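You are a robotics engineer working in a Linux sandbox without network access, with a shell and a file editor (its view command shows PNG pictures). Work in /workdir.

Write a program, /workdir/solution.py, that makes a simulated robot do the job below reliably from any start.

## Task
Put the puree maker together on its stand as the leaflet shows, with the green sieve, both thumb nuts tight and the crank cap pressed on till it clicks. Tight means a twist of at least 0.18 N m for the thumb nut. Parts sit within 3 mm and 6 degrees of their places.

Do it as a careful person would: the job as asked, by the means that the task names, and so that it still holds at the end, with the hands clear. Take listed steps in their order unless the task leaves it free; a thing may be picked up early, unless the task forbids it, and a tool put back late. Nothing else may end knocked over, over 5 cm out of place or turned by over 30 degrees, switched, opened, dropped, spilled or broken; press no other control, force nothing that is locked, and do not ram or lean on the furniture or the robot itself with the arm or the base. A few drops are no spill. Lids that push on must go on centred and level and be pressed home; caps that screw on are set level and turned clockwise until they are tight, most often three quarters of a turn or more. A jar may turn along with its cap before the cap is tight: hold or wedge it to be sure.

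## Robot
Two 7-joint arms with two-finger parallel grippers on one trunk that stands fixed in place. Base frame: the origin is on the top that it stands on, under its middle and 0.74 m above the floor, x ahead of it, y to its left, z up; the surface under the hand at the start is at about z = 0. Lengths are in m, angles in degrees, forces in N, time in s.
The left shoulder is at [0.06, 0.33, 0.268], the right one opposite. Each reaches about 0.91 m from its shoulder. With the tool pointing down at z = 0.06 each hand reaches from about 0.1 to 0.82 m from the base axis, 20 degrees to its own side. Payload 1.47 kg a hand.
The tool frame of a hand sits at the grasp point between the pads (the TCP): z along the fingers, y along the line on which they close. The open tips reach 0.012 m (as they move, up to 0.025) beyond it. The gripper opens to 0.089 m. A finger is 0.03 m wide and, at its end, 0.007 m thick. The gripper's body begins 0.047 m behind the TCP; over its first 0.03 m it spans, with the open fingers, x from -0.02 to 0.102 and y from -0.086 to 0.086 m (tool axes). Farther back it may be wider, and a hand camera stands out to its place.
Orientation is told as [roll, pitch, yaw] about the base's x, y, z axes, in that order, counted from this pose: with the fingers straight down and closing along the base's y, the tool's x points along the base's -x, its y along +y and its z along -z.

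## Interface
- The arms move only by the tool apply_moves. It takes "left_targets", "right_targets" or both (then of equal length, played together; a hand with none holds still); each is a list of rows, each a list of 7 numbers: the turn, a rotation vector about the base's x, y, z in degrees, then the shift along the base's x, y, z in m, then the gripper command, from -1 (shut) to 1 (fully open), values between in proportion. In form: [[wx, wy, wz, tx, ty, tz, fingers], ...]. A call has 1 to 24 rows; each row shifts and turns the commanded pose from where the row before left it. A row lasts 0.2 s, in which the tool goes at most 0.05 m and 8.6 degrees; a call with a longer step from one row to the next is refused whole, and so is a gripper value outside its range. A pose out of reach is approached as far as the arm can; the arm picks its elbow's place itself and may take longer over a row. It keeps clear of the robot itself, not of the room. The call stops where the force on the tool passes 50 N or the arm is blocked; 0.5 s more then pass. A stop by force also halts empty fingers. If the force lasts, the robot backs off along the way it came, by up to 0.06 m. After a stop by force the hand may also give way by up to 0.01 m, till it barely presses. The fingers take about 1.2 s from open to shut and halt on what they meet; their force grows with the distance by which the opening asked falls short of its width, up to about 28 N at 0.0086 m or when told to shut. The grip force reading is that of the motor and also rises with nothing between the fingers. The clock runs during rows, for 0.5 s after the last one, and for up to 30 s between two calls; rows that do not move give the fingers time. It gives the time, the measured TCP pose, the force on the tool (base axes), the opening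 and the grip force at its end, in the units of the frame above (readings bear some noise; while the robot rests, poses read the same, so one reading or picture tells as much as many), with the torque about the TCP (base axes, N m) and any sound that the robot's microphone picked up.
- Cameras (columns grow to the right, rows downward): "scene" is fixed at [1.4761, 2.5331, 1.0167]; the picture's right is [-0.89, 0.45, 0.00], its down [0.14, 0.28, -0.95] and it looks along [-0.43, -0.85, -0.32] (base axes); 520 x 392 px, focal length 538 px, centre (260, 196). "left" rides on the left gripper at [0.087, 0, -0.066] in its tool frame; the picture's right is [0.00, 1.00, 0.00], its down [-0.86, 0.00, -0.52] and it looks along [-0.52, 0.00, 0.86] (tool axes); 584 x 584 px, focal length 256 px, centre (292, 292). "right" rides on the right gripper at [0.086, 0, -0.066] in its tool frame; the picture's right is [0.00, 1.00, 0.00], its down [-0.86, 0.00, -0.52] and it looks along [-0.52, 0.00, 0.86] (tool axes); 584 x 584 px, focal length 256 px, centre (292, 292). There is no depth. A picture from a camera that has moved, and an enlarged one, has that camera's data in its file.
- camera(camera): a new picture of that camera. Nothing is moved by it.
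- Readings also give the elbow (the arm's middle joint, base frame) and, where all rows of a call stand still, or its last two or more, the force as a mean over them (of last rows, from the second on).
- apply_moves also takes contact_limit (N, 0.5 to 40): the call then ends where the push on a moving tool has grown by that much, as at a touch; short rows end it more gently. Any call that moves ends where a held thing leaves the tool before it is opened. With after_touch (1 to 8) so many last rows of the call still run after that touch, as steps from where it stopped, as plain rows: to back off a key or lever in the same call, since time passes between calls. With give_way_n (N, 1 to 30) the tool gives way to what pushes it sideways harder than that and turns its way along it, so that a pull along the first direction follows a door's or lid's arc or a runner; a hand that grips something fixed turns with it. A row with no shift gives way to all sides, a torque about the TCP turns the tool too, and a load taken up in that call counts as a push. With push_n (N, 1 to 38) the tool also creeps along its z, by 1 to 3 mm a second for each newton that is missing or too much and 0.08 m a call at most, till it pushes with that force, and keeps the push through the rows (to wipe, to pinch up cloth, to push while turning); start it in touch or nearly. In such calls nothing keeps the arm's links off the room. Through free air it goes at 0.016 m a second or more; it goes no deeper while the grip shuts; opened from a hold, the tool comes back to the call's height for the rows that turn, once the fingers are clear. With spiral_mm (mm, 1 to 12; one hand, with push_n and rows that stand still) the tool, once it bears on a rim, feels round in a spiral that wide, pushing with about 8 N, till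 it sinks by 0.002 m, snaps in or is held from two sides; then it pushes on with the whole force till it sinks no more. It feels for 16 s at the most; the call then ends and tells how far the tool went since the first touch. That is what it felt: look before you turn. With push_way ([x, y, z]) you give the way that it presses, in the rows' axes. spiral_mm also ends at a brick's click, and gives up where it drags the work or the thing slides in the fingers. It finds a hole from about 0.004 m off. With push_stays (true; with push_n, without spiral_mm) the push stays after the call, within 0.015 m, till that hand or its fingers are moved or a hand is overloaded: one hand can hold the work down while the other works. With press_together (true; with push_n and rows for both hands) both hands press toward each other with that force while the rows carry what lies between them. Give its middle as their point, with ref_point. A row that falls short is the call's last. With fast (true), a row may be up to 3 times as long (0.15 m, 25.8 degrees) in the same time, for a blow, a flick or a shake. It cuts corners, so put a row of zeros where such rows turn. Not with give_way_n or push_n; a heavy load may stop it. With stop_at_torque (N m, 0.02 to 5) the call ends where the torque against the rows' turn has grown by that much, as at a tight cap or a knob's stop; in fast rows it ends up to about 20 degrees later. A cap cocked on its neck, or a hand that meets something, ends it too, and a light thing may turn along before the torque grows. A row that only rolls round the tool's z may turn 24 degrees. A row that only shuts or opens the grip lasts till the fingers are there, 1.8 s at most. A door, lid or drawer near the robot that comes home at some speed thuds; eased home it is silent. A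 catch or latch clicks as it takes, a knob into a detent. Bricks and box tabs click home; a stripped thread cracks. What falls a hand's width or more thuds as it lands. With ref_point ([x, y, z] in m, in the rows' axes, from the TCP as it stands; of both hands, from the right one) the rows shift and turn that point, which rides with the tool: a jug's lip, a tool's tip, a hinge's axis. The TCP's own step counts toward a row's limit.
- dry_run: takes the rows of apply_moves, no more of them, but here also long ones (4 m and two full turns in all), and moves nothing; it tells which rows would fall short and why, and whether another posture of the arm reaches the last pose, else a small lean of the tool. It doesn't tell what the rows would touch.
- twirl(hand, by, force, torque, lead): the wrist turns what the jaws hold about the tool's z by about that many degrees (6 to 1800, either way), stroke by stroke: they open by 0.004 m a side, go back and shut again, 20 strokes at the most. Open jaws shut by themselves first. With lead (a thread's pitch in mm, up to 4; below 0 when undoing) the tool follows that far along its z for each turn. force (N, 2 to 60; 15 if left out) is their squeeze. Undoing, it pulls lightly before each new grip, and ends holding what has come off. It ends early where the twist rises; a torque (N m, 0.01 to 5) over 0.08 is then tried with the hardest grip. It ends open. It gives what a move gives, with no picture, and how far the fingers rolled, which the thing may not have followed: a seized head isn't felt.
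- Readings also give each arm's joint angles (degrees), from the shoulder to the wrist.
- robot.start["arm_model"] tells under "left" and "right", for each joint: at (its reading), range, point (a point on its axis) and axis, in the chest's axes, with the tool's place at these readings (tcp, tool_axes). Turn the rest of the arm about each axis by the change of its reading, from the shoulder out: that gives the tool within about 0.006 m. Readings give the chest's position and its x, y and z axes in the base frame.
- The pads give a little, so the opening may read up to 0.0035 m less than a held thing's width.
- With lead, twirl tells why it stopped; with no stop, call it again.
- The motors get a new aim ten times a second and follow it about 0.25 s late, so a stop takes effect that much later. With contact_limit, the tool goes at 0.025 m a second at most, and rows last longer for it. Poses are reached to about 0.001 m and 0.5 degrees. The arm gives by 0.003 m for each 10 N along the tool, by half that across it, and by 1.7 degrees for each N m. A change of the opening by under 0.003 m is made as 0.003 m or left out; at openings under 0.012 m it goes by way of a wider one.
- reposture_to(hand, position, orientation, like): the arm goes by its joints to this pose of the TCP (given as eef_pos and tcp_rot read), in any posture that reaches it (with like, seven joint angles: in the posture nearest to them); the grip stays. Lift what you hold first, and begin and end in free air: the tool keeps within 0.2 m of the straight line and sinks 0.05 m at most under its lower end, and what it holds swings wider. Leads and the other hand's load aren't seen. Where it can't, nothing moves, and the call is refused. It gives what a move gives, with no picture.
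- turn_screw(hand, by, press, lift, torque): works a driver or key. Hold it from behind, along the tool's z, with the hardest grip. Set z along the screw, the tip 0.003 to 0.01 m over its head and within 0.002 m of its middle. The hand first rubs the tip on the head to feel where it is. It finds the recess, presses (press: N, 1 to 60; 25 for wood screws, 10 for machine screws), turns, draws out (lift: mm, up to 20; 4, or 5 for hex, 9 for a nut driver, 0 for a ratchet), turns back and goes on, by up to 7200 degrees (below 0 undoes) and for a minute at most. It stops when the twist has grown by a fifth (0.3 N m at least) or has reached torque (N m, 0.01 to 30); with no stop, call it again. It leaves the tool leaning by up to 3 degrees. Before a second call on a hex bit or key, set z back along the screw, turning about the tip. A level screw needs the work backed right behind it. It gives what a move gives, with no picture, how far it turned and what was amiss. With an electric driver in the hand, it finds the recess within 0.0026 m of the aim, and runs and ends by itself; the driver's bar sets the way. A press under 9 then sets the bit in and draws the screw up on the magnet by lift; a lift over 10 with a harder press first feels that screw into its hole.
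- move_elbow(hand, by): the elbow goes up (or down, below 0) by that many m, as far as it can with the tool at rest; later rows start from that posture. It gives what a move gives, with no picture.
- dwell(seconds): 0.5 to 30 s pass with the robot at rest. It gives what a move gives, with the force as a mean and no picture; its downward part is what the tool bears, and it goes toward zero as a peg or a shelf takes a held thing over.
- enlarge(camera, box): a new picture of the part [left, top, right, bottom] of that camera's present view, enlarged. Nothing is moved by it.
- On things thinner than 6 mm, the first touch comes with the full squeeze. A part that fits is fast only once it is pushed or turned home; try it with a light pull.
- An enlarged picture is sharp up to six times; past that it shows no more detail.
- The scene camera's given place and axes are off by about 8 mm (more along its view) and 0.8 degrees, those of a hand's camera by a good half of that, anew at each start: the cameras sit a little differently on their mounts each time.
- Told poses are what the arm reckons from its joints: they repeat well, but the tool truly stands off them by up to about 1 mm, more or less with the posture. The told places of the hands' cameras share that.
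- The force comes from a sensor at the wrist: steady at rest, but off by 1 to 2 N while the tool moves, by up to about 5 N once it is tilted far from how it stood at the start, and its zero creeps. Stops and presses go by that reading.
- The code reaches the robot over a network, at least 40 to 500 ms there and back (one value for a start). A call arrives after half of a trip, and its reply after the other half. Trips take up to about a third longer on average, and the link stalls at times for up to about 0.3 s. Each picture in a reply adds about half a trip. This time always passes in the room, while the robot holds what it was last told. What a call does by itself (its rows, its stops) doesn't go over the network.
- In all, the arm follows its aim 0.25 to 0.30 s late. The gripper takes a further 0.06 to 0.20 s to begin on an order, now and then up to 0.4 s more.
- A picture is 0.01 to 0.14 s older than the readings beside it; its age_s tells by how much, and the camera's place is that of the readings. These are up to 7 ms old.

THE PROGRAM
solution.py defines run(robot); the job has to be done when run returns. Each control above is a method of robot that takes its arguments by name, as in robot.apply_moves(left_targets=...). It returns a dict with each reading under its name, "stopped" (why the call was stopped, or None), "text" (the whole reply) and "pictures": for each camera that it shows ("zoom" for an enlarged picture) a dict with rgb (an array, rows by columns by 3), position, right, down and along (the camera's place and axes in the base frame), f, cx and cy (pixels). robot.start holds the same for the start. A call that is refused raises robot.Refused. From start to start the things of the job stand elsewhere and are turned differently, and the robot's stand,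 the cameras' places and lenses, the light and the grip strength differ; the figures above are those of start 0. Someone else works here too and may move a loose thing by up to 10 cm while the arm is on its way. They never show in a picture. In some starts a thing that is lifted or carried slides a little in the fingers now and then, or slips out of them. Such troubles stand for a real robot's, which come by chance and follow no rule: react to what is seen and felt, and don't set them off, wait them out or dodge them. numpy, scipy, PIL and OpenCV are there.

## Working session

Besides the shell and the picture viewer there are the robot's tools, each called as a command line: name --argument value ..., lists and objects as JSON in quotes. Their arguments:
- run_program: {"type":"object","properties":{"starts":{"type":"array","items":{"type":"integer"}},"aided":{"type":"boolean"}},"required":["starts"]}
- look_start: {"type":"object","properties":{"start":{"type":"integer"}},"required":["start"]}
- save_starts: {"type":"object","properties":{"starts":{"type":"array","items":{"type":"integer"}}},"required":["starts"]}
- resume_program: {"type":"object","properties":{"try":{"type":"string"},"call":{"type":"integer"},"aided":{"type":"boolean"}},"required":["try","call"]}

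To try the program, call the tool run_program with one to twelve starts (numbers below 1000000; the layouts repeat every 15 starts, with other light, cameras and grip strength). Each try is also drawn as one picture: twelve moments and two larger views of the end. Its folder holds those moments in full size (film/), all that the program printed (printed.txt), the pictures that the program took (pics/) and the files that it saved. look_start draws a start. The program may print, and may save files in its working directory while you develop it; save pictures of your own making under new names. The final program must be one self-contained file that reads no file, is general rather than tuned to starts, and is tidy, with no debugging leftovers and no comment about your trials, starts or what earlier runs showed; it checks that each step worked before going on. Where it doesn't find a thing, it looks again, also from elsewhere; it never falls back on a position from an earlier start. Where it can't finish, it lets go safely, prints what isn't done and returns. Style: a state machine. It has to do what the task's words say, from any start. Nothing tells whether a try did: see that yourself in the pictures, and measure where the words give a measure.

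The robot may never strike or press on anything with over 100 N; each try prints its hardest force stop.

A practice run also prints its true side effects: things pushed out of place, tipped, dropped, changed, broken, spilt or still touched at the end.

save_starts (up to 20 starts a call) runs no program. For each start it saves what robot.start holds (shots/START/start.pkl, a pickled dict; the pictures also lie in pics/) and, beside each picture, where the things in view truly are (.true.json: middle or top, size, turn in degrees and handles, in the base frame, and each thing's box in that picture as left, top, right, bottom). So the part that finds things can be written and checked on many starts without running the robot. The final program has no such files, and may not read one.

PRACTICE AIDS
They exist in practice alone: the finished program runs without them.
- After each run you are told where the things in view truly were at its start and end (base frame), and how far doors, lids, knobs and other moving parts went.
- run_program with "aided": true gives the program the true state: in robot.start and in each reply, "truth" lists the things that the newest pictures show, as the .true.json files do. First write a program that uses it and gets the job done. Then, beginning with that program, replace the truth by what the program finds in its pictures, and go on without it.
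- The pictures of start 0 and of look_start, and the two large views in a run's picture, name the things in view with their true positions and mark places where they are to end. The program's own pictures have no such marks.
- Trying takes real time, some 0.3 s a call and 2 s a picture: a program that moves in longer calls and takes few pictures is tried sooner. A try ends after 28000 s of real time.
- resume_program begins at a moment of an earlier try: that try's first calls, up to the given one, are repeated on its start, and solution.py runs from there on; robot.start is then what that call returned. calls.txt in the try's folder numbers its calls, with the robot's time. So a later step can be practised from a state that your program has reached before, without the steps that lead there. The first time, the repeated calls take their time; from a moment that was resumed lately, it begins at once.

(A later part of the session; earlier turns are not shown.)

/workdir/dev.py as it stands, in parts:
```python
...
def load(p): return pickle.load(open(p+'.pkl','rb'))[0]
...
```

View /workdir/tmp/a.png

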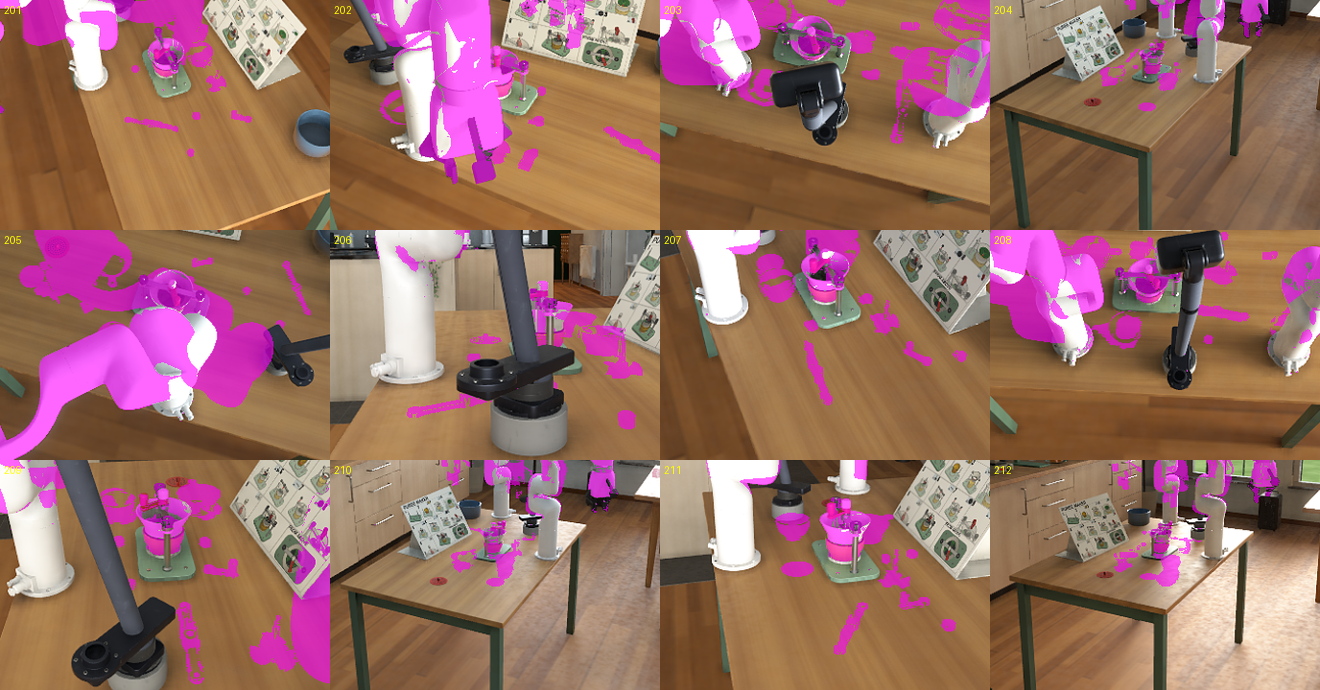

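run_program --starts '[213,214,215,216,217,218,219,220,221,222,223,224]'

```text
start 213: the program ran to its end; ended at 874 s after 347 calls; force stops 0; side effects: none; picture: runs/038_start213/film.png
truly, at the start (base frame, m): puree bowl middle [0.196, 0.412, 0.026], turned -168.0 degrees; puree hopper middle [0.374, 0.412, 0.025], turned -89.0 degrees; fine sieve middle [0.08, 0.591, 0.009], turned -35.0 degrees; puree paddle middle [0.401, 0.241, 0.044], turned -13.0 degrees; bridge bar middle [0.052, 0.168, 0.008], turned 38.0 degrees; puree crank middle [0.277, -0.106, 0.02], turned 47.0 degrees; thumb nut middle [0.364, 0.164, 0.009], turned -13.0 degrees; thumb nut middle [0.274, 0.066, 0.009], turned 15.0 degrees; crank cap middle [0.136, 0.028, 0.01], turned -124.0 degrees; leaflet middle [0.589, 0.151, 0.133], turned -94.0 degrees
truly, at the end (base frame, m): puree bowl middle [0.231, 0.206, 0.038], turned 147.0 degrees; puree hopper middle [0.23, 0.205, 0.093], turned -90.0 degrees; fine sieve middle [0.23, 0.205, 0.08], turned -109.0 degrees; puree paddle middle [0.233, 0.204, 0.118], turned 31.0 degrees; bridge bar middle [0.231, 0.205, 0.126], turned 90.0 degrees; puree crank middle [0.208, 0.192, 0.156], turned -149.0 degrees; thumb nut middle [0.23, 0.29, 0.134], turned -54.0 degrees; thumb nut middle [0.23, 0.12, 0.134], turned 33.0 degrees; crank cap middle [0.231, 0.206, 0.16], turned -124.0 degrees
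The puree maker is assembled.

start 214: the program ran to its end; ended at 806 s after 316 calls; force stops 0; side effects: none; picture: runs/038_start214/film.png
truly, at the start (base frame, m): puree bowl middle [0.36, -0.065, 0.026], turned -165.0 degrees; puree hopper middle [0.238, 0.072, 0.025], turned -44.0 degrees; fine sieve middle [0.099, -0.165, 0.009], turned -111.0 degrees; puree paddle middle [0.435, -0.308, 0.044], turned 172.0 degrees; bridge bar middle [0.303, -0.456, 0.008], turned 157.0 degrees; puree crank middle [0.478, -0.434, 0.02], turned -26.0 degrees; thumb nut middle [0.177, -0.297, 0.009], turned -109.0 degrees; thumb nut middle [0.541, -0.199, 0.009], turned -16.0 degrees; crank cap middle [0.586, -0.225, 0.01], turned 162.0 degrees; leaflet middle [0.547, 0.043, 0.133], turned -49.0 degrees
truly, at the end (base frame, m): puree bowl middle [0.299, -0.187, 0.038], turned 166.0 degrees; puree hopper middle [0.3, -0.187, 0.093], turned -45.0 degrees; fine sieve middle [0.3, -0.188, 0.08], turned -78.0 degrees; puree paddle middle [0.299, -0.186, 0.118], turned -164.0 degrees; bridge bar middle [0.301, -0.188, 0.126], turned 135.0 degrees; puree crank middle [0.294, -0.214, 0.156], turned -104.0 degrees; thumb nut middle [0.24, -0.127, 0.134], turned -105.0 degrees; thumb nut middle [0.361, -0.248, 0.134], turned -32.0 degrees; crank cap middle [0.301, -0.188, 0.16], turned -179.0 degrees
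The puree maker is assembled.

start 215: the program ran to its end; ended at 935 s after 377 calls; force stops 0; side effects: none; picture: runs/038_start215/film.png
truly, at the start (base frame, m): puree bowl middle [0.439, 0.361, 0.026], turned -140.0 degrees; puree hopper middle [0.543, 0.266, 0.025], turned -133.0 degrees; fine sieve middle [0.511, 0.506, 0.009], turned -92.0 degrees; puree paddle middle [0.244, 0.034, 0.044], turned -21.0 degrees; bridge bar middle [0.171, -0.088, 0.008], turned 142.0 degrees; puree crank middle [0.097, 0.141, 0.02], turned 90.0 degrees; thumb nut middle [0.314, 0.321, 0.009], turned 1.0 degrees; thumb nut middle [0.428, 0.185, 0.009], turned 124.0 degrees; crank cap middle [0.331, 0.095, 0.01], turned -166.0 degrees; leaflet middle [0.556, 0.007, 0.133], turned -135.0 degrees
truly, at the end (base frame, m): puree bowl middle [0.309, 0.194, 0.038], turned 146.0 degrees; puree hopper middle [0.308, 0.195, 0.093], turned 45.0 degrees; fine sieve middle [0.308, 0.194, 0.08], turned -137.0 degrees; puree paddle middle [0.309, 0.192, 0.118], turned -14.0 degrees; bridge bar middle [0.308, 0.194, 0.126], turned -135.0 degrees; puree crank middle [0.282, 0.201, 0.156], turned 165.0 degrees; thumb nut middle [0.247, 0.134, 0.134], turned -145.0 degrees; thumb nut middle [0.368, 0.255, 0.134], turned 97.0 degrees; crank cap middle [0.308, 0.194, 0.16], turned -153.0 degrees
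The puree maker is assembled.

start 216: the program ran to its end; ended at 861 s after 316 calls; force stops 0; side effects: none; picture: runs/038_start216/film.png
truly, at the start (base frame, m): puree bowl middle [0.395, -0.084, 0.026], turned -130.0 degrees; puree hopper middle [0.238, 0.05, 0.025], turned 146.0 degrees; fine sieve middle [0.004, -0.141, 0.009], turned 23.0 degrees; puree paddle middle [0.49, -0.166, 0.044], turned -110.0 degrees; bridge bar middle [0.354, -0.421, 0.008], turned 13.0 degrees; puree crank middle [0.627, -0.266, 0.02], turned -166.0 degrees; thumb nut middle [0.195, -0.234, 0.009], turned -29.0 degrees; thumb nut middle [0.483, -0.327, 0.009], turned 166.0 degrees; crank cap middle [0.52, -0.466, 0.01], turned -74.0 degrees; leaflet middle [0.535, 0.082, 0.133], turned -39.0 degrees
truly, at the end (base frame, m): puree bowl middle [0.3, -0.187, 0.038], turned -160.0 degrees; puree hopper middle [0.301, -0.188, 0.093], turned -45.0 degrees; fine sieve middle [0.3, -0.188, 0.08], turned -67.0 degrees; puree paddle middle [0.299, -0.186, 0.118], turned -164.0 degrees; bridge bar middle [0.301, -0.188, 0.126], turned 135.0 degrees; puree crank middle [0.294, -0.214, 0.156], turned -104.0 degrees; thumb nut middle [0.24, -0.127, 0.134], turned -29.0 degrees; thumb nut middle [0.361, -0.247, 0.134], turned 159.0 degrees; crank cap middle [0.3, -0.188, 0.16], turned -27.0 degrees
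The puree maker is assembled.

start 217: the program ran to its end; ended at 860 s after 336 calls; force stops 0; side effects: none; picture: runs/038_start217/film.png
truly, at the start (base frame, m): puree bowl middle [0.018, -0.194, 0.026], turned -23.0 degrees; puree hopper middle [0.24, -0.024, 0.025], turned 57.0 degrees; fine sieve middle [0.105, 0.05, 0.009], turned 44.0 degrees; puree paddle middle [0.226, -0.414, 0.044], turned -24.0 degrees; bridge bar middle [0.59, -0.508, 0.008], turned -60.0 degrees; puree crank middle [0.302, -0.472, 0.02], turned -129.0 degrees; thumb nut middle [0.243, -0.267, 0.009], turned 132.0 degrees; thumb nut middle [0.373, -0.348, 0.009], turned -179.0 degrees; crank cap middle [0.426, -0.229, 0.01], turned 89.0 degrees; leaflet middle [0.609, -0.03, 0.133], turned -42.0 degrees
truly, at the end (base frame, m): puree bowl middle [0.3, -0.187, 0.038], turned -96.0 degrees; puree hopper middle [0.301, -0.187, 0.093], turned 135.0 degrees; fine sieve middle [0.301, -0.187, 0.08], turned 58.0 degrees; puree paddle middle [0.304, -0.187, 0.118], turned 74.0 degrees; bridge bar middle [0.301, -0.187, 0.126], turned -45.0 degrees; puree crank middle [0.295, -0.213, 0.156], turned -105.0 degrees; thumb nut middle [0.24, -0.127, 0.134], turned 136.0 degrees; thumb nut middle [0.361, -0.247, 0.134], turned -178.0 degrees; crank cap middle [0.302, -0.188, 0.16], turned 118.0 degrees
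The puree maker is assembled.

start 218: the program ran to its end; ended at 854 s after 335 calls; force stops 0; side effects: none; picture: runs/038_start218/film.png
truly, at the start (base frame, m): puree bowl middle [0.024, 0.21, 0.026], turned -93.0 degrees; puree hopper middle [0.258, 0.25, 0.025], turned 89.0 degrees; fine sieve middle [0.124, 0.48, 0.009], turned 11.0 degrees; puree paddle middle [0.241, -0.046, 0.044], turned -66.0 degrees; bridge bar middle [0.056, -0.205, 0.008], turned 5.0 degrees; puree crank middle [0.241, -0.193, 0.02], turned -92.0 degrees; thumb nut middle [0.147, -0.101, 0.009], turned -28.0 degrees; thumb nut middle [0.362, 0.055, 0.009], turned -121.0 degrees; crank cap middle [0.329, -0.189, 0.01], turned 99.0 degrees; stoneware crock middle [0.55, -0.345, 0.043], turned -90.0 degrees; coarse sieve middle [0.27, 0.515, 0.009], turned -90.0 degrees
truly, at the end (base frame, m): puree bowl middle [0.18, 0.105, 0.038], turned 14.0 degrees; puree hopper middle [0.18, 0.104, 0.093], turned 90.0 degrees; fine sieve middle [0.18, 0.105, 0.08], turned -125.0 degrees; puree paddle middle [0.178, 0.104, 0.118], turned -90.0 degrees; bridge bar middle [0.179, 0.106, 0.126], turned -90.0 degrees; puree crank middle [0.157, 0.092, 0.156], turned -150.0 degrees; thumb nut middle [0.18, 0.19, 0.134], turned -57.0 degrees; thumb nut middle [0.18, 0.02, 0.134], turned -179.0 degrees; crank cap middle [0.18, 0.105, 0.16], turned 101.0 degrees
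The green sieve slipped out of the fingers.
The puree maker is assembled.

start 219: the program ran to its end; ended at 1004 s after 383 calls; force stops 0; side effects: none; picture: runs/038_start219/film.png
truly, at the start (base frame, m): puree bowl middle [0.272, 0.357, 0.026], turned -111.0 degrees; puree hopper middle [0.52, 0.219, 0.025], turned -134.0 degrees; fine sieve middle [0.43, 0.538, 0.009], turned 97.0 degrees; puree paddle middle [0.206, -0.066, 0.044], turned -91.0 degrees; bridge bar middle [0.342, -0.073, 0.008], turned 58.0 degrees; puree crank middle [0.177, 0.228, 0.02], turned 57.0 degrees; thumb nut middle [0.371, 0.105, 0.009], turned 117.0 degrees; leaflet middle [0.595, -0.032, 0.133], turned -134.0 degrees; coarse sieve middle [0.661, 0.421, 0.009], turned -135.0 degrees
truly, at the end (base frame, m): puree bowl middle [0.309, 0.195, 0.038], turned -159.0 degrees; puree hopper middle [0.308, 0.195, 0.093], turned -135.0 degrees; fine sieve middle [0.308, 0.195, 0.08], turned 34.0 degrees; puree paddle middle [0.309, 0.193, 0.118], turned -15.0 degrees; bridge bar middle [0.309, 0.195, 0.126], turned 45.0 degrees; puree crank middle [0.283, 0.202, 0.156], turned 165.0 degrees; crank cap middle [0.309, 0.195, 0.16], turned 8.0 degrees
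The puree maker is assembled.

start 220: the program ran to its end; ended at 931 s after 311 calls; force stops 0; side effects: none; picture: runs/038_start220/film.png
truly, at the start (base frame, m): puree bowl middle [0.281, 0.401, 0.026], turned 26.0 degrees; puree hopper middle [0.517, 0.293, 0.025], turned -24.0 degrees; fine sieve middle [0.603, 0.534, 0.009], turned 86.0 degrees; puree paddle middle [0.177, 0.114, 0.045], turned -31.0 degrees; bridge bar middle [0.167, -0.182, 0.008], turned -13.0 degrees; puree crank middle [0.384, 0.035, 0.02], turned 77.0 degrees; thumb nut middle [0.347, 0.101, 0.009], turned 102.0 degrees; thumb nut middle [0.087, -0.066, 0.009], turned 85.0 degrees; crank cap middle [0.232, -0.035, 0.01], turned 179.0 degrees; leaflet middle [0.607, -0.016, 0.133], turned -130.0 degrees; coarse sieve middle [0.661, 0.421, 0.009], turned -135.0 degrees
truly, at the end (base frame, m): puree bowl middle [0.308, 0.194, 0.038], turned -19.0 degrees; puree hopper middle [0.307, 0.194, 0.093], turned 45.0 degrees; fine sieve middle [0.308, 0.194, 0.08], turned 40.0 degrees; puree paddle middle [0.309, 0.192, 0.118], turned -15.0 degrees; bridge bar middle [0.308, 0.195, 0.126], turned 45.0 degrees; puree crank middle [0.283, 0.201, 0.156], turned 165.0 degrees; thumb nut middle [0.368, 0.255, 0.134], turned 90.0 degrees; thumb nut middle [0.247, 0.134, 0.134], turned 34.0 degrees; crank cap middle [0.308, 0.194, 0.16], turned -154.0 degrees
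The puree maker is assembled.

start 221: the program ran to its end; ended at 881 s after 387 calls; force stops 0; side effects: none; picture: runs/038_start221/film.png
truly, at the start (base frame, m): puree bowl middle [0.434, 0.118, 0.026], turned -146.0 degrees; puree hopper middle [0.545, 0.264, 0.025], turned -131.0 degrees; fine sieve middle [0.345, 0.397, 0.009], turned 51.0 degrees; puree paddle middle [0.331, 0.02, 0.044], turned 34.0 degrees; bridge bar middle [0.024, 0.139, 0.008], turned -22.0 degrees; puree crank middle [0.138, 0.062, 0.02], turned -151.0 degrees; thumb nut middle [0.199, -0.157, 0.009], turned 94.0 degrees; thumb nut middle [0.189, 0.287, 0.009], turned -158.0 degrees; crank cap middle [0.115, -0.083, 0.01], turned -94.0 degrees; leaflet middle [0.609, 0.007, 0.133], turned -127.0 degrees
truly, at the end (base frame, m): puree bowl middle [0.309, 0.196, 0.038], turned -131.0 degrees; puree hopper middle [0.308, 0.194, 0.093], turned 45.0 degrees; fine sieve middle [0.308, 0.195, 0.08], turned 7.0 degrees; puree paddle middle [0.31, 0.196, 0.118], turned 106.0 degrees; bridge bar middle [0.308, 0.194, 0.126], turned -135.0 degrees; puree crank middle [0.283, 0.201, 0.157], turned 166.0 degrees; thumb nut middle [0.247, 0.134, 0.134], turned 86.0 degrees; thumb nut middle [0.368, 0.255, 0.134], turned -144.0 degrees; crank cap middle [0.308, 0.195, 0.16], turned -110.0 degrees
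The puree maker is assembled.

start 222: the program ran to its end; ended at 1002 s after 364 calls; force stops 0; side effects: none; picture: runs/038_start222/film.png
truly, at the start (base frame, m): puree bowl middle [0.171, -0.224, 0.026], turned -139.0 degrees; puree hopper middle [0.277, -0.023, 0.025], turned 75.0 degrees; fine sieve middle [0.091, -0.11, 0.009], turned -56.0 degrees; puree paddle middle [0.488, -0.23, 0.044], turned 4.0 degrees; bridge bar middle [0.382, -0.445, 0.008], turned 128.0 degrees; puree crank middle [0.597, -0.309, 0.02], turned 166.0 degrees; thumb nut middle [0.415, -0.159, 0.009], turned -42.0 degrees; thumb nut middle [0.311, -0.312, 0.009], turned 122.0 degrees; crank cap middle [0.697, -0.269, 0.01], turned 32.0 degrees; leaflet middle [0.569, 0.013, 0.133], turned -44.0 degrees
truly, at the end (base frame, m): puree bowl middle [0.3, -0.188, 0.038], turned -108.0 degrees; puree hopper middle [0.301, -0.187, 0.093], turned 135.0 degrees; fine sieve middle [0.3, -0.187, 0.08], turned -57.0 degrees; puree paddle middle [0.303, -0.186, 0.118], turned 80.0 degrees; bridge bar middle [0.3, -0.187, 0.126], turned 135.0 degrees; puree crank middle [0.296, -0.213, 0.156], turned -101.0 degrees; thumb nut middle [0.24, -0.127, 0.134], turned 47.0 degrees; thumb nut middle [0.361, -0.248, 0.134], turned 170.0 degrees; crank cap middle [0.301, -0.187, 0.16], turned 62.0 degrees
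The puree maker is assembled.

start 223: the program ran to its end; ended at 797 s after 297 calls; force stops 0; side effects: none; picture: runs/038_start223/film.png
truly, at the start (base frame, m): puree bowl middle [0.093, 0.167, 0.026], turned 174.0 degrees; puree hopper middle [0.353, 0.301, 0.025], turned -87.0 degrees; fine sieve middle [0.213, 0.404, 0.009], turned 91.0 degrees; puree paddle middle [0.312, -0.139, 0.044], turned 149.0 degrees; bridge bar middle [0.179, -0.118, 0.008], turned 80.0 degrees; puree crank middle [0.396, 0.124, 0.02], turned -33.0 degrees; thumb nut middle [0.077, -0.087, 0.009], turned -70.0 degrees; thumb nut middle [0.46, -0.139, 0.009], turned -78.0 degrees; crank cap middle [0.394, -0.303, 0.01], turned 91.0 degrees; leaflet middle [0.572, 0.185, 0.133], turned -89.0 degrees; stoneware crock middle [0.6, -0.345, 0.043], turned -90.0 degrees
truly, at the end (base frame, m): puree bowl middle [0.23, 0.104, 0.038], turned -141.0 degrees; puree hopper middle [0.23, 0.105, 0.093], turned -90.0 degrees; fine sieve middle [0.23, 0.105, 0.08], turned 60.0 degrees; puree paddle middle [0.231, 0.107, 0.118], turned 151.0 degrees; bridge bar middle [0.23, 0.105, 0.126], turned 90.0 degrees; puree crank middle [0.208, 0.091, 0.157], turned -149.0 degrees; thumb nut middle [0.23, 0.19, 0.134], turned -116.0 degrees; thumb nut middle [0.23, 0.02, 0.134], turned -113.0 degrees; crank cap middle [0.231, 0.105, 0.16], turned -177.0 degrees
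The puree maker is assembled.

start 224: the program ran to its end; ended at 909 s after 395 calls; force stops 0; side effects: none; picture: runs/038_start224/film.png
truly, at the start (base frame, m): puree bowl middle [0.375, 0.413, 0.026], turned -156.0 degrees; puree hopper middle [0.551, 0.262, 0.025], turned -132.0 degrees; fine sieve middle [0.46, 0.523, 0.009], turned -10.0 degrees; puree paddle middle [0.181, -0.155, 0.044], turned -133.0 degrees; bridge bar middle [0.117, -0.024, 0.008], turned 43.0 degrees; puree crank middle [0.325, 0.041, 0.02], turned -63.0 degrees; thumb nut middle [0.264, 0.306, 0.009], turned 9.0 degrees; thumb nut middle [0.397, 0.134, 0.009], turned 10.0 degrees; leaflet middle [0.555, -0.033, 0.133], turned -129.0 degrees; coarse sieve middle [0.661, 0.421, 0.009], turned -135.0 degrees
truly, at the end (base frame, m): puree bowl middle [0.308, 0.193, 0.038], turned 159.0 degrees; puree hopper middle [0.308, 0.194, 0.093], turned 45.0 degrees; fine sieve middle [0.308, 0.195, 0.08], turned -70.0 degrees; puree paddle middle [0.306, 0.196, 0.118], turned -135.0 degrees; bridge bar middle [0.308, 0.195, 0.126], turned 45.0 degrees; puree crank middle [0.282, 0.202, 0.156], turned 165.0 degrees; thumb nut middle [0.247, 0.134, 0.134], turned -41.0 degrees; thumb nut middle [0.368, 0.255, 0.134], turned 34.0 degrees; crank cap middle [0.308, 0.195, 0.16], turned -35.0 degrees
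The puree maker is assembled.
```

```bash
cd /workdir; python3 o65.py 038 >/dev/null; cat o14.py; cat t_dev.py
```

```text
from rv import *
import re
# moves of things by truth
for r in sorted(glob.glob(f'runs/{sys.argv[1]}_*')):
    out=[];last={}
    for f in sorted(glob.glob(r+'/v/*.pkl')):
        d=pickle.load(open(f,'rb')); n=int(f[-7:-4])
        for t in d['truth'] or []:
            k=t['name']; c=np.array(t['centre'])
            if k=='thumb nut': continue
            if k in last and norm(c-last[k][0])>.006 and (k in('leaflet','coarse sieve') or 'puree' not in k and k not in('fine sieve','bridge bar','crank cap') or c[2]-t['size'][2]/2<.003 and last[k][0][2]-t['size'][2]/2<.003): out.append(f"{k.split()[-1]} v{last[k][1]}-{n} {((c-last[k][0])*1e3).round()[:2]} {t['yaw']-last[k][2]:.0f}")
            last[k]=(c,n,t['yaw'])
    print(r[5:],'; '.join(out))
print(list(last))
import pickle as _pk, os as _os
_LOG=open('log.txt','w'); _N=[0]; _JOB=[None]; _T=[0]
def _fmt(a):
    if isinstance(a,np.ndarray): return '['+' '.join(_fmt(x) for x in a.ravel().tolist())+']'
    if isinstance(a,(float,np.floating)): return f'{a:.4f}' if 0<abs(a)<0.1 and abs(a*1e4-round(a*1e4))<1e-6 else f'{a:.1f}' if abs(a)>1 else f'{a:.2f}'
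    if isinstance(a,(list,tuple)): return '('+', '.join(_fmt(x) for x in a)+')'
    return str(a)
def note(*a):
    a=['touched' if isinstance(x,str) and 'as much as was asked' in x else x for x in a]
    print(f'{_T[0]:.0f}s c{_C[0]} v{_N[0]}',*[_fmt(x) for x in a],file=_LOG,flush=True)
_C=[0]
class _Proxy:
    def __init__(s,r): s._r=r; s.start=r.start; s.Refused=r.Refused; s.truth=None
    def __getattr__(s,n):
        f=getattr(s._r,n)
        def g(**k):
            _C[0]+=1
            try: r=f(**k)
            except s.Refused as e: note('REFUSED',n,str(e)[:200]); raise
            if 't' in r: _T[0]=r['t']
            if 'truth' in r: s.truth=r['truth']
            if r.get('pictures'): s.pic=next(iter(r['pictures'].values()))
            extra={k:v for k,v in r.items() if not k.startswith(('left_','right_','chest','stopped')) and 'joints allow' not in k and 'stops so far' not in k and 'hardest press' not in k and 'times; it' not in k and k not in('t','text','stopped','pictures','truth','taken')}
            if n not in('dry_run',) and (extra or (r.get('stopped') and 'as much as was asked' not in r['stopped'])): note('   *',n,(r.get('stopped') or '')[:140],str(extra)[:260])
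            if n=='dry_run' and 'short' in r['text']: note('   * dry',r['text'][:160])
            return r
        return g
_look=Hand.look
def _look2(self,points=None,margin=0.008):
    v=_look(self,points,margin); _N[0]+=1; j=_JOB[0]
    _os.makedirs('v',exist_ok=True); pic=dict(self.robot.pic); cv2.imwrite(f'v/{_N[0]:03d}.png',pic.pop('rgb')[...,::-1])
    P=lambda p:None if p is None else (p.p,p.R)
    import sys; fn=[sys._getframe(i).f_code.co_name for i in(1,2)]
    _pk.dump(dict(pic=pic,side=self.side,tool=P(self.pose),width=self.width,limbs=v.limbs,mount=P(self.mount),gain=self.gain,stand=P(self.stand),truth=self.robot.truth,fn=fn,
        step=j.todo[0].name if j.todo else None,held=P(j.held),things={t.name:(P(t.pose),0) for t in j.scene.things},leaflet=P(j.scene.leaflet),goal=P(j.plan.goal) if j.plan else None),open(f'v/{_N[0]:03d}.pkl','wb'))
    return v
Hand.look=_look2
def run(robot):
    _JOB[0]=Job(_Proxy(robot))
    _JOB[0].run(); note('end')
```

View /workdir/tmp/a.png

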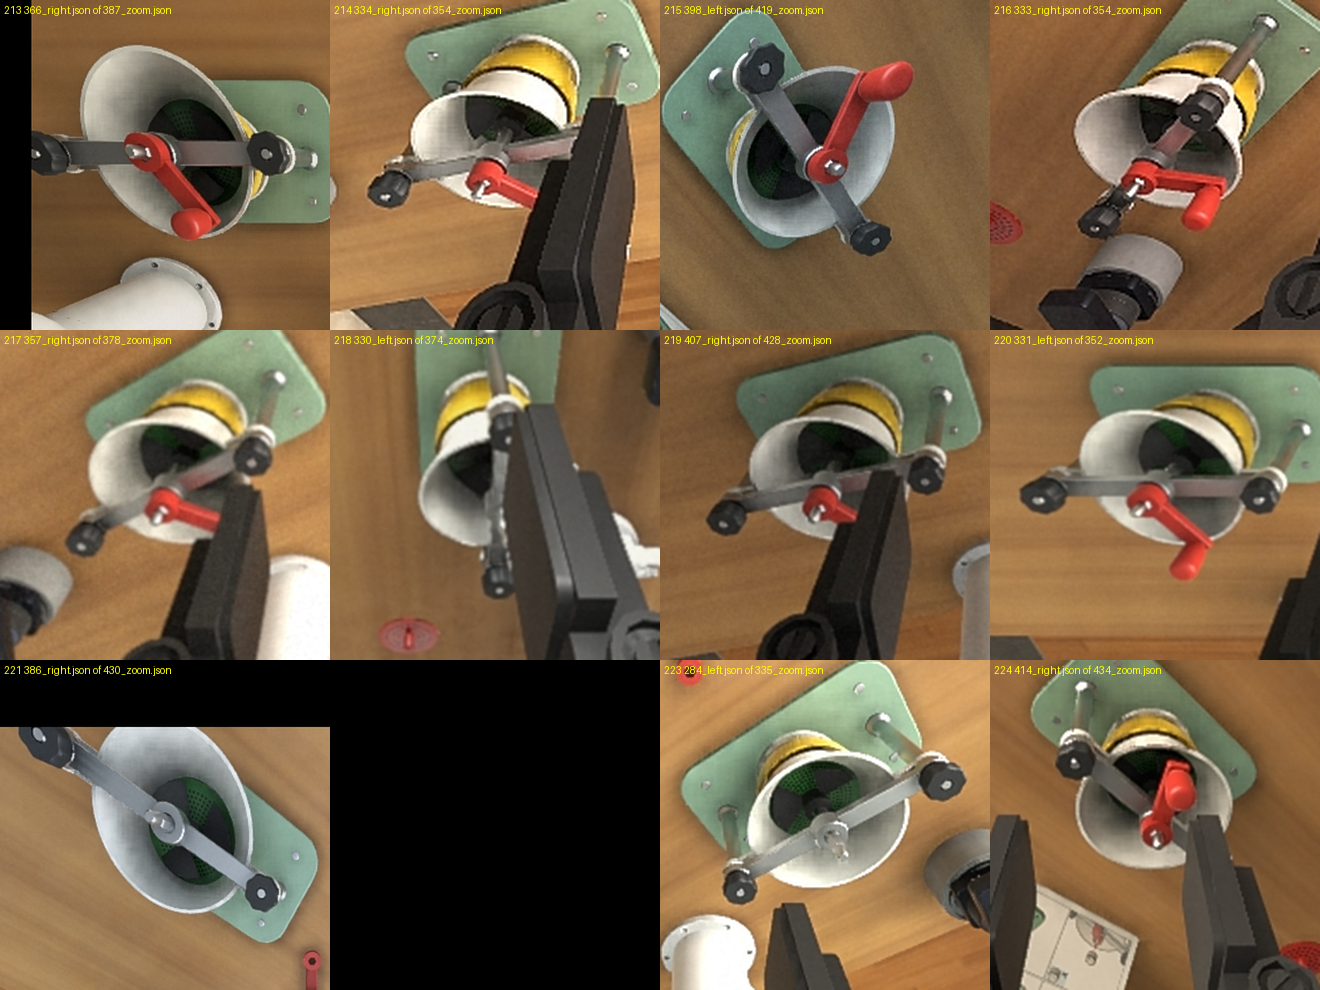

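```bash
cd /workdir && cat > o67.py <<'E'
import sys,glob,pickle,numpy as np
# paddle / crank yaw error (deg) at the check after each step
for r in sorted(sum((glob.glob(f'runs/{a}_*') for a in sys.argv[1:]),[])):
    seq=[];big=0
    for f in sorted(glob.glob(r+'/v/*.pkl')):
        d=pickle.load(open(f,'rb'))
        if not d['stand'] or not d['truth']: continue
        R=d['stand'][1]; yaw=np.degrees(np.arctan2(R[1,0],R[0,0]))
        T={t['name']:t for t in d['truth']}
        p=T.get('puree paddle')
        if p is None or abs(p['centre'][2]-.118)>.003 or np.hypot(*(np.array(p['centre'])-d['stand'][0])[:2])>.008: continue
        e=(p['yaw']-yaw+60)%120-60
        c=T.get('puree crank'); ce=None
        if c and abs(c['centre'][2]-.156)<.003: ce=(c['yaw']-yaw+60+180)%360-180
        tag=d['step'].split()[-1][:4]+':'+d['fn'][0][:7]
        if not seq or abs(e-seq[-1][1])>.9 or (ce is not None and (seq[-1][2] is None or abs(ce-seq[-1][2])>.9)): seq.append((f[-7:-4]+' '+tag,e,ce))
        big=max(big,abs(e),abs(ce or 0))
    if big>2.5: print(r[5:],'; '.join(f"{t} {e:.0f}"+(f"/{c:.0f}" if c is not None else '') for t,e,c in seq))
    else: print(r[5:],'ok',round(big,1)) if '-v' in sys.argv else None
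E
python3 o67.py 020 021 024 025 026 027 028 029 032 033 034 036; ls runs | cut -c1-3 | uniq -c | tail -20 | xargs
```

```text
020_start43 039 padd:release 2; 064 cran:release 2/2
020_start44 049 padd:release 0; 093 cran:release -1/5; 110 cap:release -1/2
021_start56 045 padd:release 2; 071 cran:release 2/2; 077 cap:release 3/3
021_start57 047 padd:release -1; 053 bar:release 0; 077 cran:release 0/-3; 083 cap:release 3/3
024_start114 056 padd:release 9; 067 padd:release 3; 097 cran:release 3/1; 109 cap:release 4/4
026_start135 064 padd:_lk2 -8
027_start142 062 padd:_lk2 2; 076 bar:_lk2 1; 102 cran:_lk2 8
032_start156 070 padd:_lk2 2; 087 nut:_lk2 -9
032_start160 062 padd:_lk2 1; 067 bar:_lk2 4; 075 bar:_lk2 1; 103 cran:_lk2 -0; 111 cran:_lk2 -0/-0; 130 cap:_lk2 1/-0
032_start165 076 padd:_lk2 1; 128 cran:_lk2 1/-0; 133 cap:_lk2 1/1; 150 cap:_lk2 3/2
033_start176 046 padd:release 1; 053 nut:approac 2; 094 cran:release 2/-1; 100 cap:release 3/1
034_start189 081 padd:_lk2 0; 087 bar:_lk2 1; 111 cran:_lk2 2/2; 123 cap:_lk2 3/1
3 019 12 020 12 021 4 022 12 023 12 024 6 025 12 026 12 027 1 028 1 029 1 030 1 031 12 032 12 033 12 034 1 035 12 036 12 037 12 038
```

```bash
cd /workdir && for r in 021_start57 033_start176 034_start189 032_start165; do echo == $r; tail -14 runs/$r/log.txt | cut -c1-210; done; for s in 222 214; do echo; tail -22 runs/038_start$s/calls.txt | xargs; done; echo;  tail -22 runs/037_start210/calls.txt | xargs
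```

```text
== 021_start57
888s c333 v76   touch [-1.5 -0.63 0.07] [-1.1 0.20 1.5]
891s c336 v77   check [0.68 0.51 -1.3] [0.00 1.7 -3.0] 0.86
899s c341 v78 CRANK CAP right cost 0.51  0 [6 47 -1 82 1 51 110] [30 -36 1 157 1 59 105] ()
903s c345 v79   hover [-0.76 0.43] 0.00 1.00
909s c348 v80   down [0.25 -0.01] -0.0000 1.00
912s c351 v81   held 0.0224 0.92 [0.35 -0.16 -0.31] [-0.02 0.22 0.01] 2
920s c354 v81   carried True 0.03 [-7 -3 7 -5 5 8 -4]
920s c355 v82   held 0.0224 0.78 [0.07 -0.01 -0.05] [-0.02 0.23 0.00] 2
924s c357 v82   touch [-0.32 1.4 5.0] [-1.2 0.40 0.50]
926s c358 v82    * apply_moves stopped in row 4 (right hand): it sank and bears again, or is held from two sides; the commanded pose is now the measured one {'the right tool went since the first touch': [-0.001
927s c359 v82   SPIRAL [-1.4 1.9 -3.9] [-0.40 0.00 1.00]
931s c360 v82   press [-0.92 2.7 -4.8] [-13.6 -4.5 29.7]
935s c364 v83   check [0.08 -0.21 0.93] [-0.04 -0.03 -0.0000] 0.76
944s c368 v83 end
== 033_start176
1067s c417 v93   held 0.0248 0.81 [0.05 -0.01 -0.01] [0.14 -0.00 -0.09] 2
1072s c419 v93   touch [-0.17 1.8 -0.60] [-0.10 2.2 3.5]
1075s c422 v94   check [1.0 -0.97 -0.21] [0.18 1.2 -0.25] 0.71
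1083s c427 v95 CRANK CAP right cost 1.2  0 [74 -15 5 173 3 22 45] [62 23 3 95 -1 62 50] ()
1087s c431 v96   hover [1.5 2.0] -0.0000 1.00
1093s c434 v97   down [0.54 0.62] 0.0000 0.81
1096s c437 v98   held 0.0228 0.48 [0.12 1.1 0.49] [-0.06 0.00 0.04] 8
1102s c439 v98   carried True 0.0300 [0 -2 0 -4 0 6 0]
1102s c440 v99   held 0.0228 1.00 [0.41 0.05 -0.30] [0.09 -0.02 -0.00] 2
1105s c442 v99   touch [1.4 -0.27 -3.0] [2.9 1.1 1.9]
1109s c443 v99    * apply_moves  {'heard': 'snap'}
1109s c443 v99   press [2.7 2.1 -7.9] [-0.40 -9.5 30.6]
1114s c447 v100   check [-0.89 0.77 0.87] [-0.01 0.03 0.0000] 0.92
1123s c452 v100 end
== 034_start189
1250s c481 v115   carried True 0.03 [11 -3 -11 0 4 4 -4]
1250s c482 v116   held 0.0228 0.68 [0.21 0.16 -0.39] [0.01 -1.2 -0.02] 8
1254s c484 v116   touch [0.06 -0.23 2.6] [-0.30 -0.20 0.50]
1274s c495 v118 CRANK CAP right cost 0.32  0 [55 7 0 148 0 25 55] [64 24 0 94 0 62 50] ()
1278s c499 v119   hover [0.74 -0.02] 0.00 1.00
1285s c502 v120   down [-0.45 -0.02] 0.00 0.84
1288s c505 v121   held 0.0224 0.63 [-0.44 1.1 -0.06] [-0.08 -0.17 0.01] 8
1294s c507 v121   carried True 0.0300 [-6 -2 7 -4 -3 6 1]
1294s c508 v122   held 0.0224 0.96 [0.03 -0.01 -0.03] [0.05 -0.07 0.00] 2
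1298s c510 v122   touch [0.54 -0.53 -2.9] [-0.60 -0.70 0.90]
1301s c511 v122    * apply_moves  {'heard': 'snap'}
1301s c511 v122   press [2.9 0.27 -9.2] [-3.4 -15.0 29.8]
1306s c515 v123   check [-0.77 0.53 0.48] [-0.05 -0.00 0.0000] 0.92
1318s c520 v123 end
== 032_start165
1556s c660 v142   TRUTH (([-0.22 -0.04 0.0100], 0))
1566s c664 v144   match 0.91
1566s c664 v144   EXAMINE 3  0 0 [0.44 0.38 0.00] 0.00
1570s c667 v145 CRANK CAP left cost 0.36  0 [-2 7 10 148 -3 25 -50] [-30 -35 2 157 1 59 -45] ()
1574s c671 v146   hover [1.8 3.1] 0.00 1.00
1580s c674 v147   down [0.01 -0.14] -0.0000 0.89
1583s c677 v148   held 0.0228 0.64 [-0.16 -0.08 0.23] [0.05 0.19 -0.01] 8
1588s c679 v148   carried True 0.0300 [6 -3 -5 -6 -4 8 4]
1588s c680 v149   held 0.0228 0.75 [-0.07 -0.01 0.05] [0.04 -0.09 -0.01] 2
1592s c682 v149   touch [0.13 0.41 -2.9] [0.40 0.70 0.10]
1595s c683 v149    * apply_moves  {'heard': 'snap'}
1595s c683 v149   press [2.7 -0.59 -9.2] [-8.5 9.3 29.4]
1599s c687 v150   check [1.1 -0.11 0.58] [0.09 -0.04 0.0000] 1.00
1609s c692 v150 end

337 963.1 s apply_moves 338 963.5 s enlarge 339 965.5 s apply_moves 340 966.9 s apply_moves 341 967.2 s enlarge 342 968.3 s dry_run 343 974.0 s apply_moves 344 975.5 s apply_moves 345 975.8 s enlarge 346 977.4 s apply_moves 347 979.3 s apply_moves 348 984.3 s apply_moves 349 985.5 s apply_moves 350 988.8 s apply_moves 351 990.0 s apply_moves 352 991.9 s apply_moves 353 993.4 s apply_moves 354 993.8 s enlarge 355 994.4 s dry_run 356 996.2 s apply_moves 357 999.2 s reposture_to 358 1002.2 s reposture_to

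295 774.7 s apply_moves 296 774.9 s enlarge 297 779.0 s apply_moves 298 780.1 s apply_moves 299 780.3 s enlarge 300 782.0 s apply_moves 301 783.2 s apply_moves 302 783.4 s enlarge 303 784.1 s dry_run 304 788.3 s apply_moves 305 788.6 s enlarge 306 789.8 s apply_moves 307 791.8 s apply_moves 308 794.9 s apply_moves 309 795.8 s apply_moves 310 797.6 s apply_moves 311 798.9 s apply_moves 312 799.1 s enlarge 313 799.5 s dry_run 314 801.0 s apply_moves 315 803.2 s reposture_to 316 806.1 s reposture_to

345 889.7 s enlarge 346 893.9 s apply_moves 347 895.1 s apply_moves 348 895.4 s enlarge 349 897.2 s apply_moves 350 898.4 s apply_moves 351 898.7 s enlarge 352 899.5 s dry_run 353 903.5 s apply_moves 354 903.8 s enlarge 355 905.2 s apply_moves 356 906.8 s apply_moves 357 910.0 s apply_moves 358 911.0 s apply_moves 359 912.8 s apply_moves 360 914.0 s apply_moves 361 914.2 s enlarge 362 914.7 s dry_run 363 916.5 s apply_moves 364 919.3 s reposture_to 365 922.0 s reposture_to 366 924.1 s reposture_to
```

```bash
cd /workdir && grep -l "random" o*.py g*.py | xargs; for f in $(grep -l "random" o*.py g*.py); do echo "== $f"; head -5 $f | cut -c1-160; done; echo; cat off.py; cat o37.py
```

```text
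o15.py o39.py o41.py o59.py o62.py
== o15.py
from o7 import *
import itertools
# travel heights between planned postures
res=[]
class H(Hand):
== o39.py
# coverage of recovery plans for parts dropped on or near the plate
from o38 import *
from multiprocessing import Pool
def cases(N,seed):
    rng=np.random.default_rng(seed); C=[]
== o41.py
from rv import *
NM={'bowl':'puree bowl','hopper':'puree hopper','green sieve':'fine sieve','paddle':'puree paddle','bridge bar':'bridge bar','crank':'puree crank','crank cap':'
ANY=(0.004,0.004,0.004,0.1,0.1,0.1)
def attitude(self,thing,views,middle,half,dbg=None):
    shape,rng=thing.shape,np.random.default_rng(0)
== o59.py
from rv import *
for s in STEPS:
    sh=SH[s.name]
    for r in sh.rests[1:]+[sh.rest(r.tip-s.back,r.roll) for r in sh.rests[1:] if r.tip-s.back>70]:
        print(s.name,r.tip,r.roll,round(r.pose((s.waist[0],0,s.waist[1]))[2],4),len(list(fallen_grasps(r,s.waist))))
== o62.py
from rv import *
import re
from multiprocessing import Pool
def one(a):
    run,ns,big=a

# offline helpers on top of core
import pickle,json,glob,time
from core import *
from dev import hcat,vcat,save
np.set_printoptions(precision=4,suppress=True,linewidth=170)
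_st=pickle.load(open('shots/0/start.pkl','rb')); ARMS={k:Arm(_st['arm_model'][k],_st['chest position']) for k in('left','right')}
class FH:
    def __init__(s,side): s.side=side; s.mount=Pose(); s.gain=np.ones(3,np.float32); s.q=None; s.shunned=[]; s.lens=Pose((.087,0,-.066)); s.arm=ARMS[side]
def mkview(pic,rd,h):
    h.pose=Pose(rd[h.side+'_eef_pos'],Rotation.from_euler('xyz',rd[h.side+'_tcp_rot'],degrees=True).as_matrix()@TOOL_DOWN); h.width=rd[h.side+'_width']
    h.q=rad(rd[h.side+'_joint angles'])
    limbs=np.concatenate([ARMS[k].limbs(rad(rd[k+'_joint angles'])*ARMS[k].sign) for k in ARMS]); v=View(pic,h,limbs); v.rgb=pic['rgb']; return v
def truth(s):
    T={}
    for f in glob.glob(f'shots/{s%15}/pics/000_*.true.json'):
        for t in json.load(open(f))['things']: T[(t['name'],tuple(t['centre']))]=t
    return list(T.values())
def draw(view,shape,pose,reach=0.0007,im=None):
    im=view.rgb.copy() if im is None else im
    m=view.open_part(); loc=view.camera.inverse()@pose
    for c in cv2.findContours((m<.5).astype(np.uint8),cv2.RETR_LIST,cv2.CHAIN_APPROX_SIMPLE)[0]: cv2.polylines(im,[c],True,(0,255,255),1)
    pts,at,n,ok=view.edges(shape,loc,reach,m); px=view.pixels(loc(pts)); r=abs(((px-at)*n).sum(1))
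    for p,a,o,e in zip(px,at,ok,r):
        cv2.circle(im,tuple(np.round(p*4).astype(int)),6,(0,0,255) if o and e<1.5+.0001*view.f/loc.p[2] else (255,0,255),-1,cv2.LINE_AA,2)
    return im
# plans for the first view of each step in recorded runs: timing and choice
from rv import *
import time
from multiprocessing import Pool
def one(a):
    run,n=a; sc,hands,step=scene_of(run,n)
    for s in STEPS[:STEPS.index(step)]: sc[s.name].mounted=True
    if sc[step.name].pose is None or sc[step.name].pose.tilt>.3: return None
    t=time.process_time(); p=Planner(step,sc,hands).best(); t=time.process_time()-t
    return (run,n,step.name,round(t,2),p and (p.hand.side,round(p.cost,1),p.aside,np.round(deg(p.pick)).astype(int).tolist()))
C=[]
for f in sorted(glob.glob('runs/024_start11[2-7]/v/*.pkl')):
    d=pickle.load(open(f,'rb'))
    if d['fn'][0]=='approach': C.append((f.split('/')[1].replace('_start','_'),int(f[-7:-4])))
R=[r for r in Pool(2).map(one,C) if r]; pickle.dump(R,open(f'tmp/plans_{sys.argv[1]}.pkl','wb')); print(len(R),sum(r[3] for r in R))
if len(sys.argv)>2:
    for a,b in zip(pickle.load(open(f'tmp/plans_{sys.argv[2]}.pkl','rb')),R):
        if a[4]!=b[4] and (not a[4] or not b[4] or abs(a[4][1]-b[4][1])>.3 or a[4][2]!=b[4][2]): print(a,'\n    ',b[3:])
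```

```bash
cd /workdir && cat rv.py | head -60; cat > o68.py <<'E'
from off import *
import re
L={}
for s in range(15):
    T={}
    fs=glob.glob(f'shots/{s}/pics/000_*.true.json')
    for f in fs:
        for t in json.load(open(f))['things']: T[(t['name'],tuple(np.round(t['centre'][:2],2)))]=t
    L[s]=list(T.values())
    print(s,len(L[s]),sorted(set(t['name'] for t in L[s])))
print(L[0][0])
E
python3 o68.py
```

```text
from off import *
import sys
SH={t.name:t.shape for t in Scene([(0,0)]).things}
def P(x): return None if x is None else Pose(*x)
def rundir(r): return 'runs/'+r.replace('_','_start') if '_' in r else sorted(glob.glob(f'runs/{r}*'))[-1]
def getv(run,n):
    d=pickle.load(open(f'{rundir(run)}/v/{n:03d}.pkl','rb')); h=FH(d['side']); h.mount=P(d['mount']); h.gain=d['gain']; h.pose=P(d['tool']); h.width=d['width']; h.stand=P(d['stand'])
    pic=dict(d['pic']); pic['rgb']=cv2.imread(f'{rundir(run)}/v/{n:03d}.png')[...,::-1].copy(); v=View(pic,h,d['limbs']); v.rgb=pic['rgb']; v.d=d; return v
def label(im,t): im=np.ascontiguousarray(im); cv2.putText(im,t,(4,18),0,.6,(255,0,255),2); return im
def sheet_(ims,cols=4,size=470,out='tmp/a.png'):
    ims=[cv2.resize(i,(size,size),interpolation=cv2.INTER_AREA) for i in ims]; save(out,vcat([hcat(ims[i:i+cols]) for i in range(0,len(ims),cols)]))
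if __name__=='__main__':
    ims=[]
    for n in map(int,sys.argv[2:]):
        v=getv(sys.argv[1],abs(n)); im=v.rgb; d=v.d
        if n>0 and d['step']:
            pose=v.tool@P(d['held']) if d['held'] is not None and d['fn'][0] in('measure_held',) and v.width<.03 else P(d['things'][d['step']][0])
            if d['fn'][1]=='release': pose=P(d['goal'])
            if pose: im=draw(v,SH[d['step']],pose)
        ims.append(label(im,f"{abs(n)} {d['fn'][0][:7]} {d['fn'][1]}"))
    sheet_(ims,min(4,len(ims)),470 if len(ims)>3 else 584)
def scene_of(run,n):
    d=getv(run,n).d; sc=Scene([a.shoulder[:2] for a in ARMS.values()]); sc.leaflet=P(d['leaflet'])
    for t in sc.things: t.pose=P(d['things'][t.name][0])
    hands=[FH(k) for k in ARMS]
    for h in hands: h.arm=ARMS[h.side]; h.stand=sc.stand.pose
    return sc,hands,next(s for s in STEPS if s.name==d['step'])
0 10 ['bridge bar', 'crank cap', 'fine sieve', 'leaflet', 'puree bowl', 'puree crank', 'puree hopper', 'puree paddle', 'thumb nut']
1 10 ['bridge bar', 'crank cap', 'fine sieve', 'leaflet', 'puree bowl', 'puree crank', 'puree hopper', 'puree paddle', 'thumb nut']
2 11 ['bridge bar', 'coarse sieve', 'crank cap', 'fine sieve', 'leaflet', 'puree bowl', 'puree crank', 'puree hopper', 'puree paddle', 'thumb nut']
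3 11 ['bridge bar', 'coarse sieve', 'crank cap', 'fine sieve', 'leaflet', 'puree bowl', 'puree crank', 'puree hopper', 'puree paddle', 'thumb nut']
4 10 ['bridge bar', 'crank cap', 'fine sieve', 'leaflet', 'puree bowl', 'puree crank', 'puree hopper', 'puree paddle', 'thumb nut']
5 11 ['bridge bar', 'coarse sieve', 'crank cap', 'fine sieve', 'leaflet', 'puree bowl', 'puree crank', 'puree hopper', 'puree paddle', 'thumb nut']
6 10 ['bridge bar', 'crank cap', 'fine sieve', 'leaflet', 'puree bowl', 'puree crank', 'puree hopper', 'puree paddle', 'thumb nut']
7 10 ['bridge bar', 'crank cap', 'fine sieve', 'leaflet', 'puree bowl', 'puree crank', 'puree hopper', 'puree paddle', 'thumb nut']
8 11 ['bridge bar', 'coarse sieve', 'crank cap', 'fine sieve', 'puree bowl', 'puree crank', 'puree hopper', 'puree paddle', 'stoneware crock', 'thumb nut']
9 10 ['bridge bar', 'crank cap', 'fine sieve', 'leaflet', 'puree bowl', 'puree crank', 'puree hopper', 'puree paddle', 'thumb nut']
10 9 ['bridge bar', 'crank cap', 'fine sieve', 'leaflet', 'puree bowl', 'puree crank', 'puree hopper', 'puree paddle', 'thumb nut']
11 11 ['bridge bar', 'coarse sieve', 'crank cap', 'fine sieve', 'leaflet', 'puree bowl', 'puree crank', 'puree hopper', 'puree paddle', 'thumb nut']
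12 10 ['bridge bar', 'crank cap', 'fine sieve', 'leaflet', 'puree bowl', 'puree crank', 'puree hopper', 'puree paddle', 'thumb nut']
13 11 ['bridge bar', 'coarse sieve', 'crank cap', 'fine sieve', 'leaflet', 'puree bowl', 'puree crank', 'puree hopper', 'puree paddle', 'thumb nut']
14 9 ['bridge bar', 'fine sieve', 'leaflet', 'puree bowl', 'puree crank', 'puree hopper', 'puree paddle', 'thumb nut']
{'name': 'puree bowl', 'centre': [0.314, 0.38, 0.026], 'size': [0.1, 0.098, 0.052], 'yaw': -173.0, 'tilt': 0, 'foot_top_z': [0.0, 0.052], 'box': [216, 169, 280, 235]}
```

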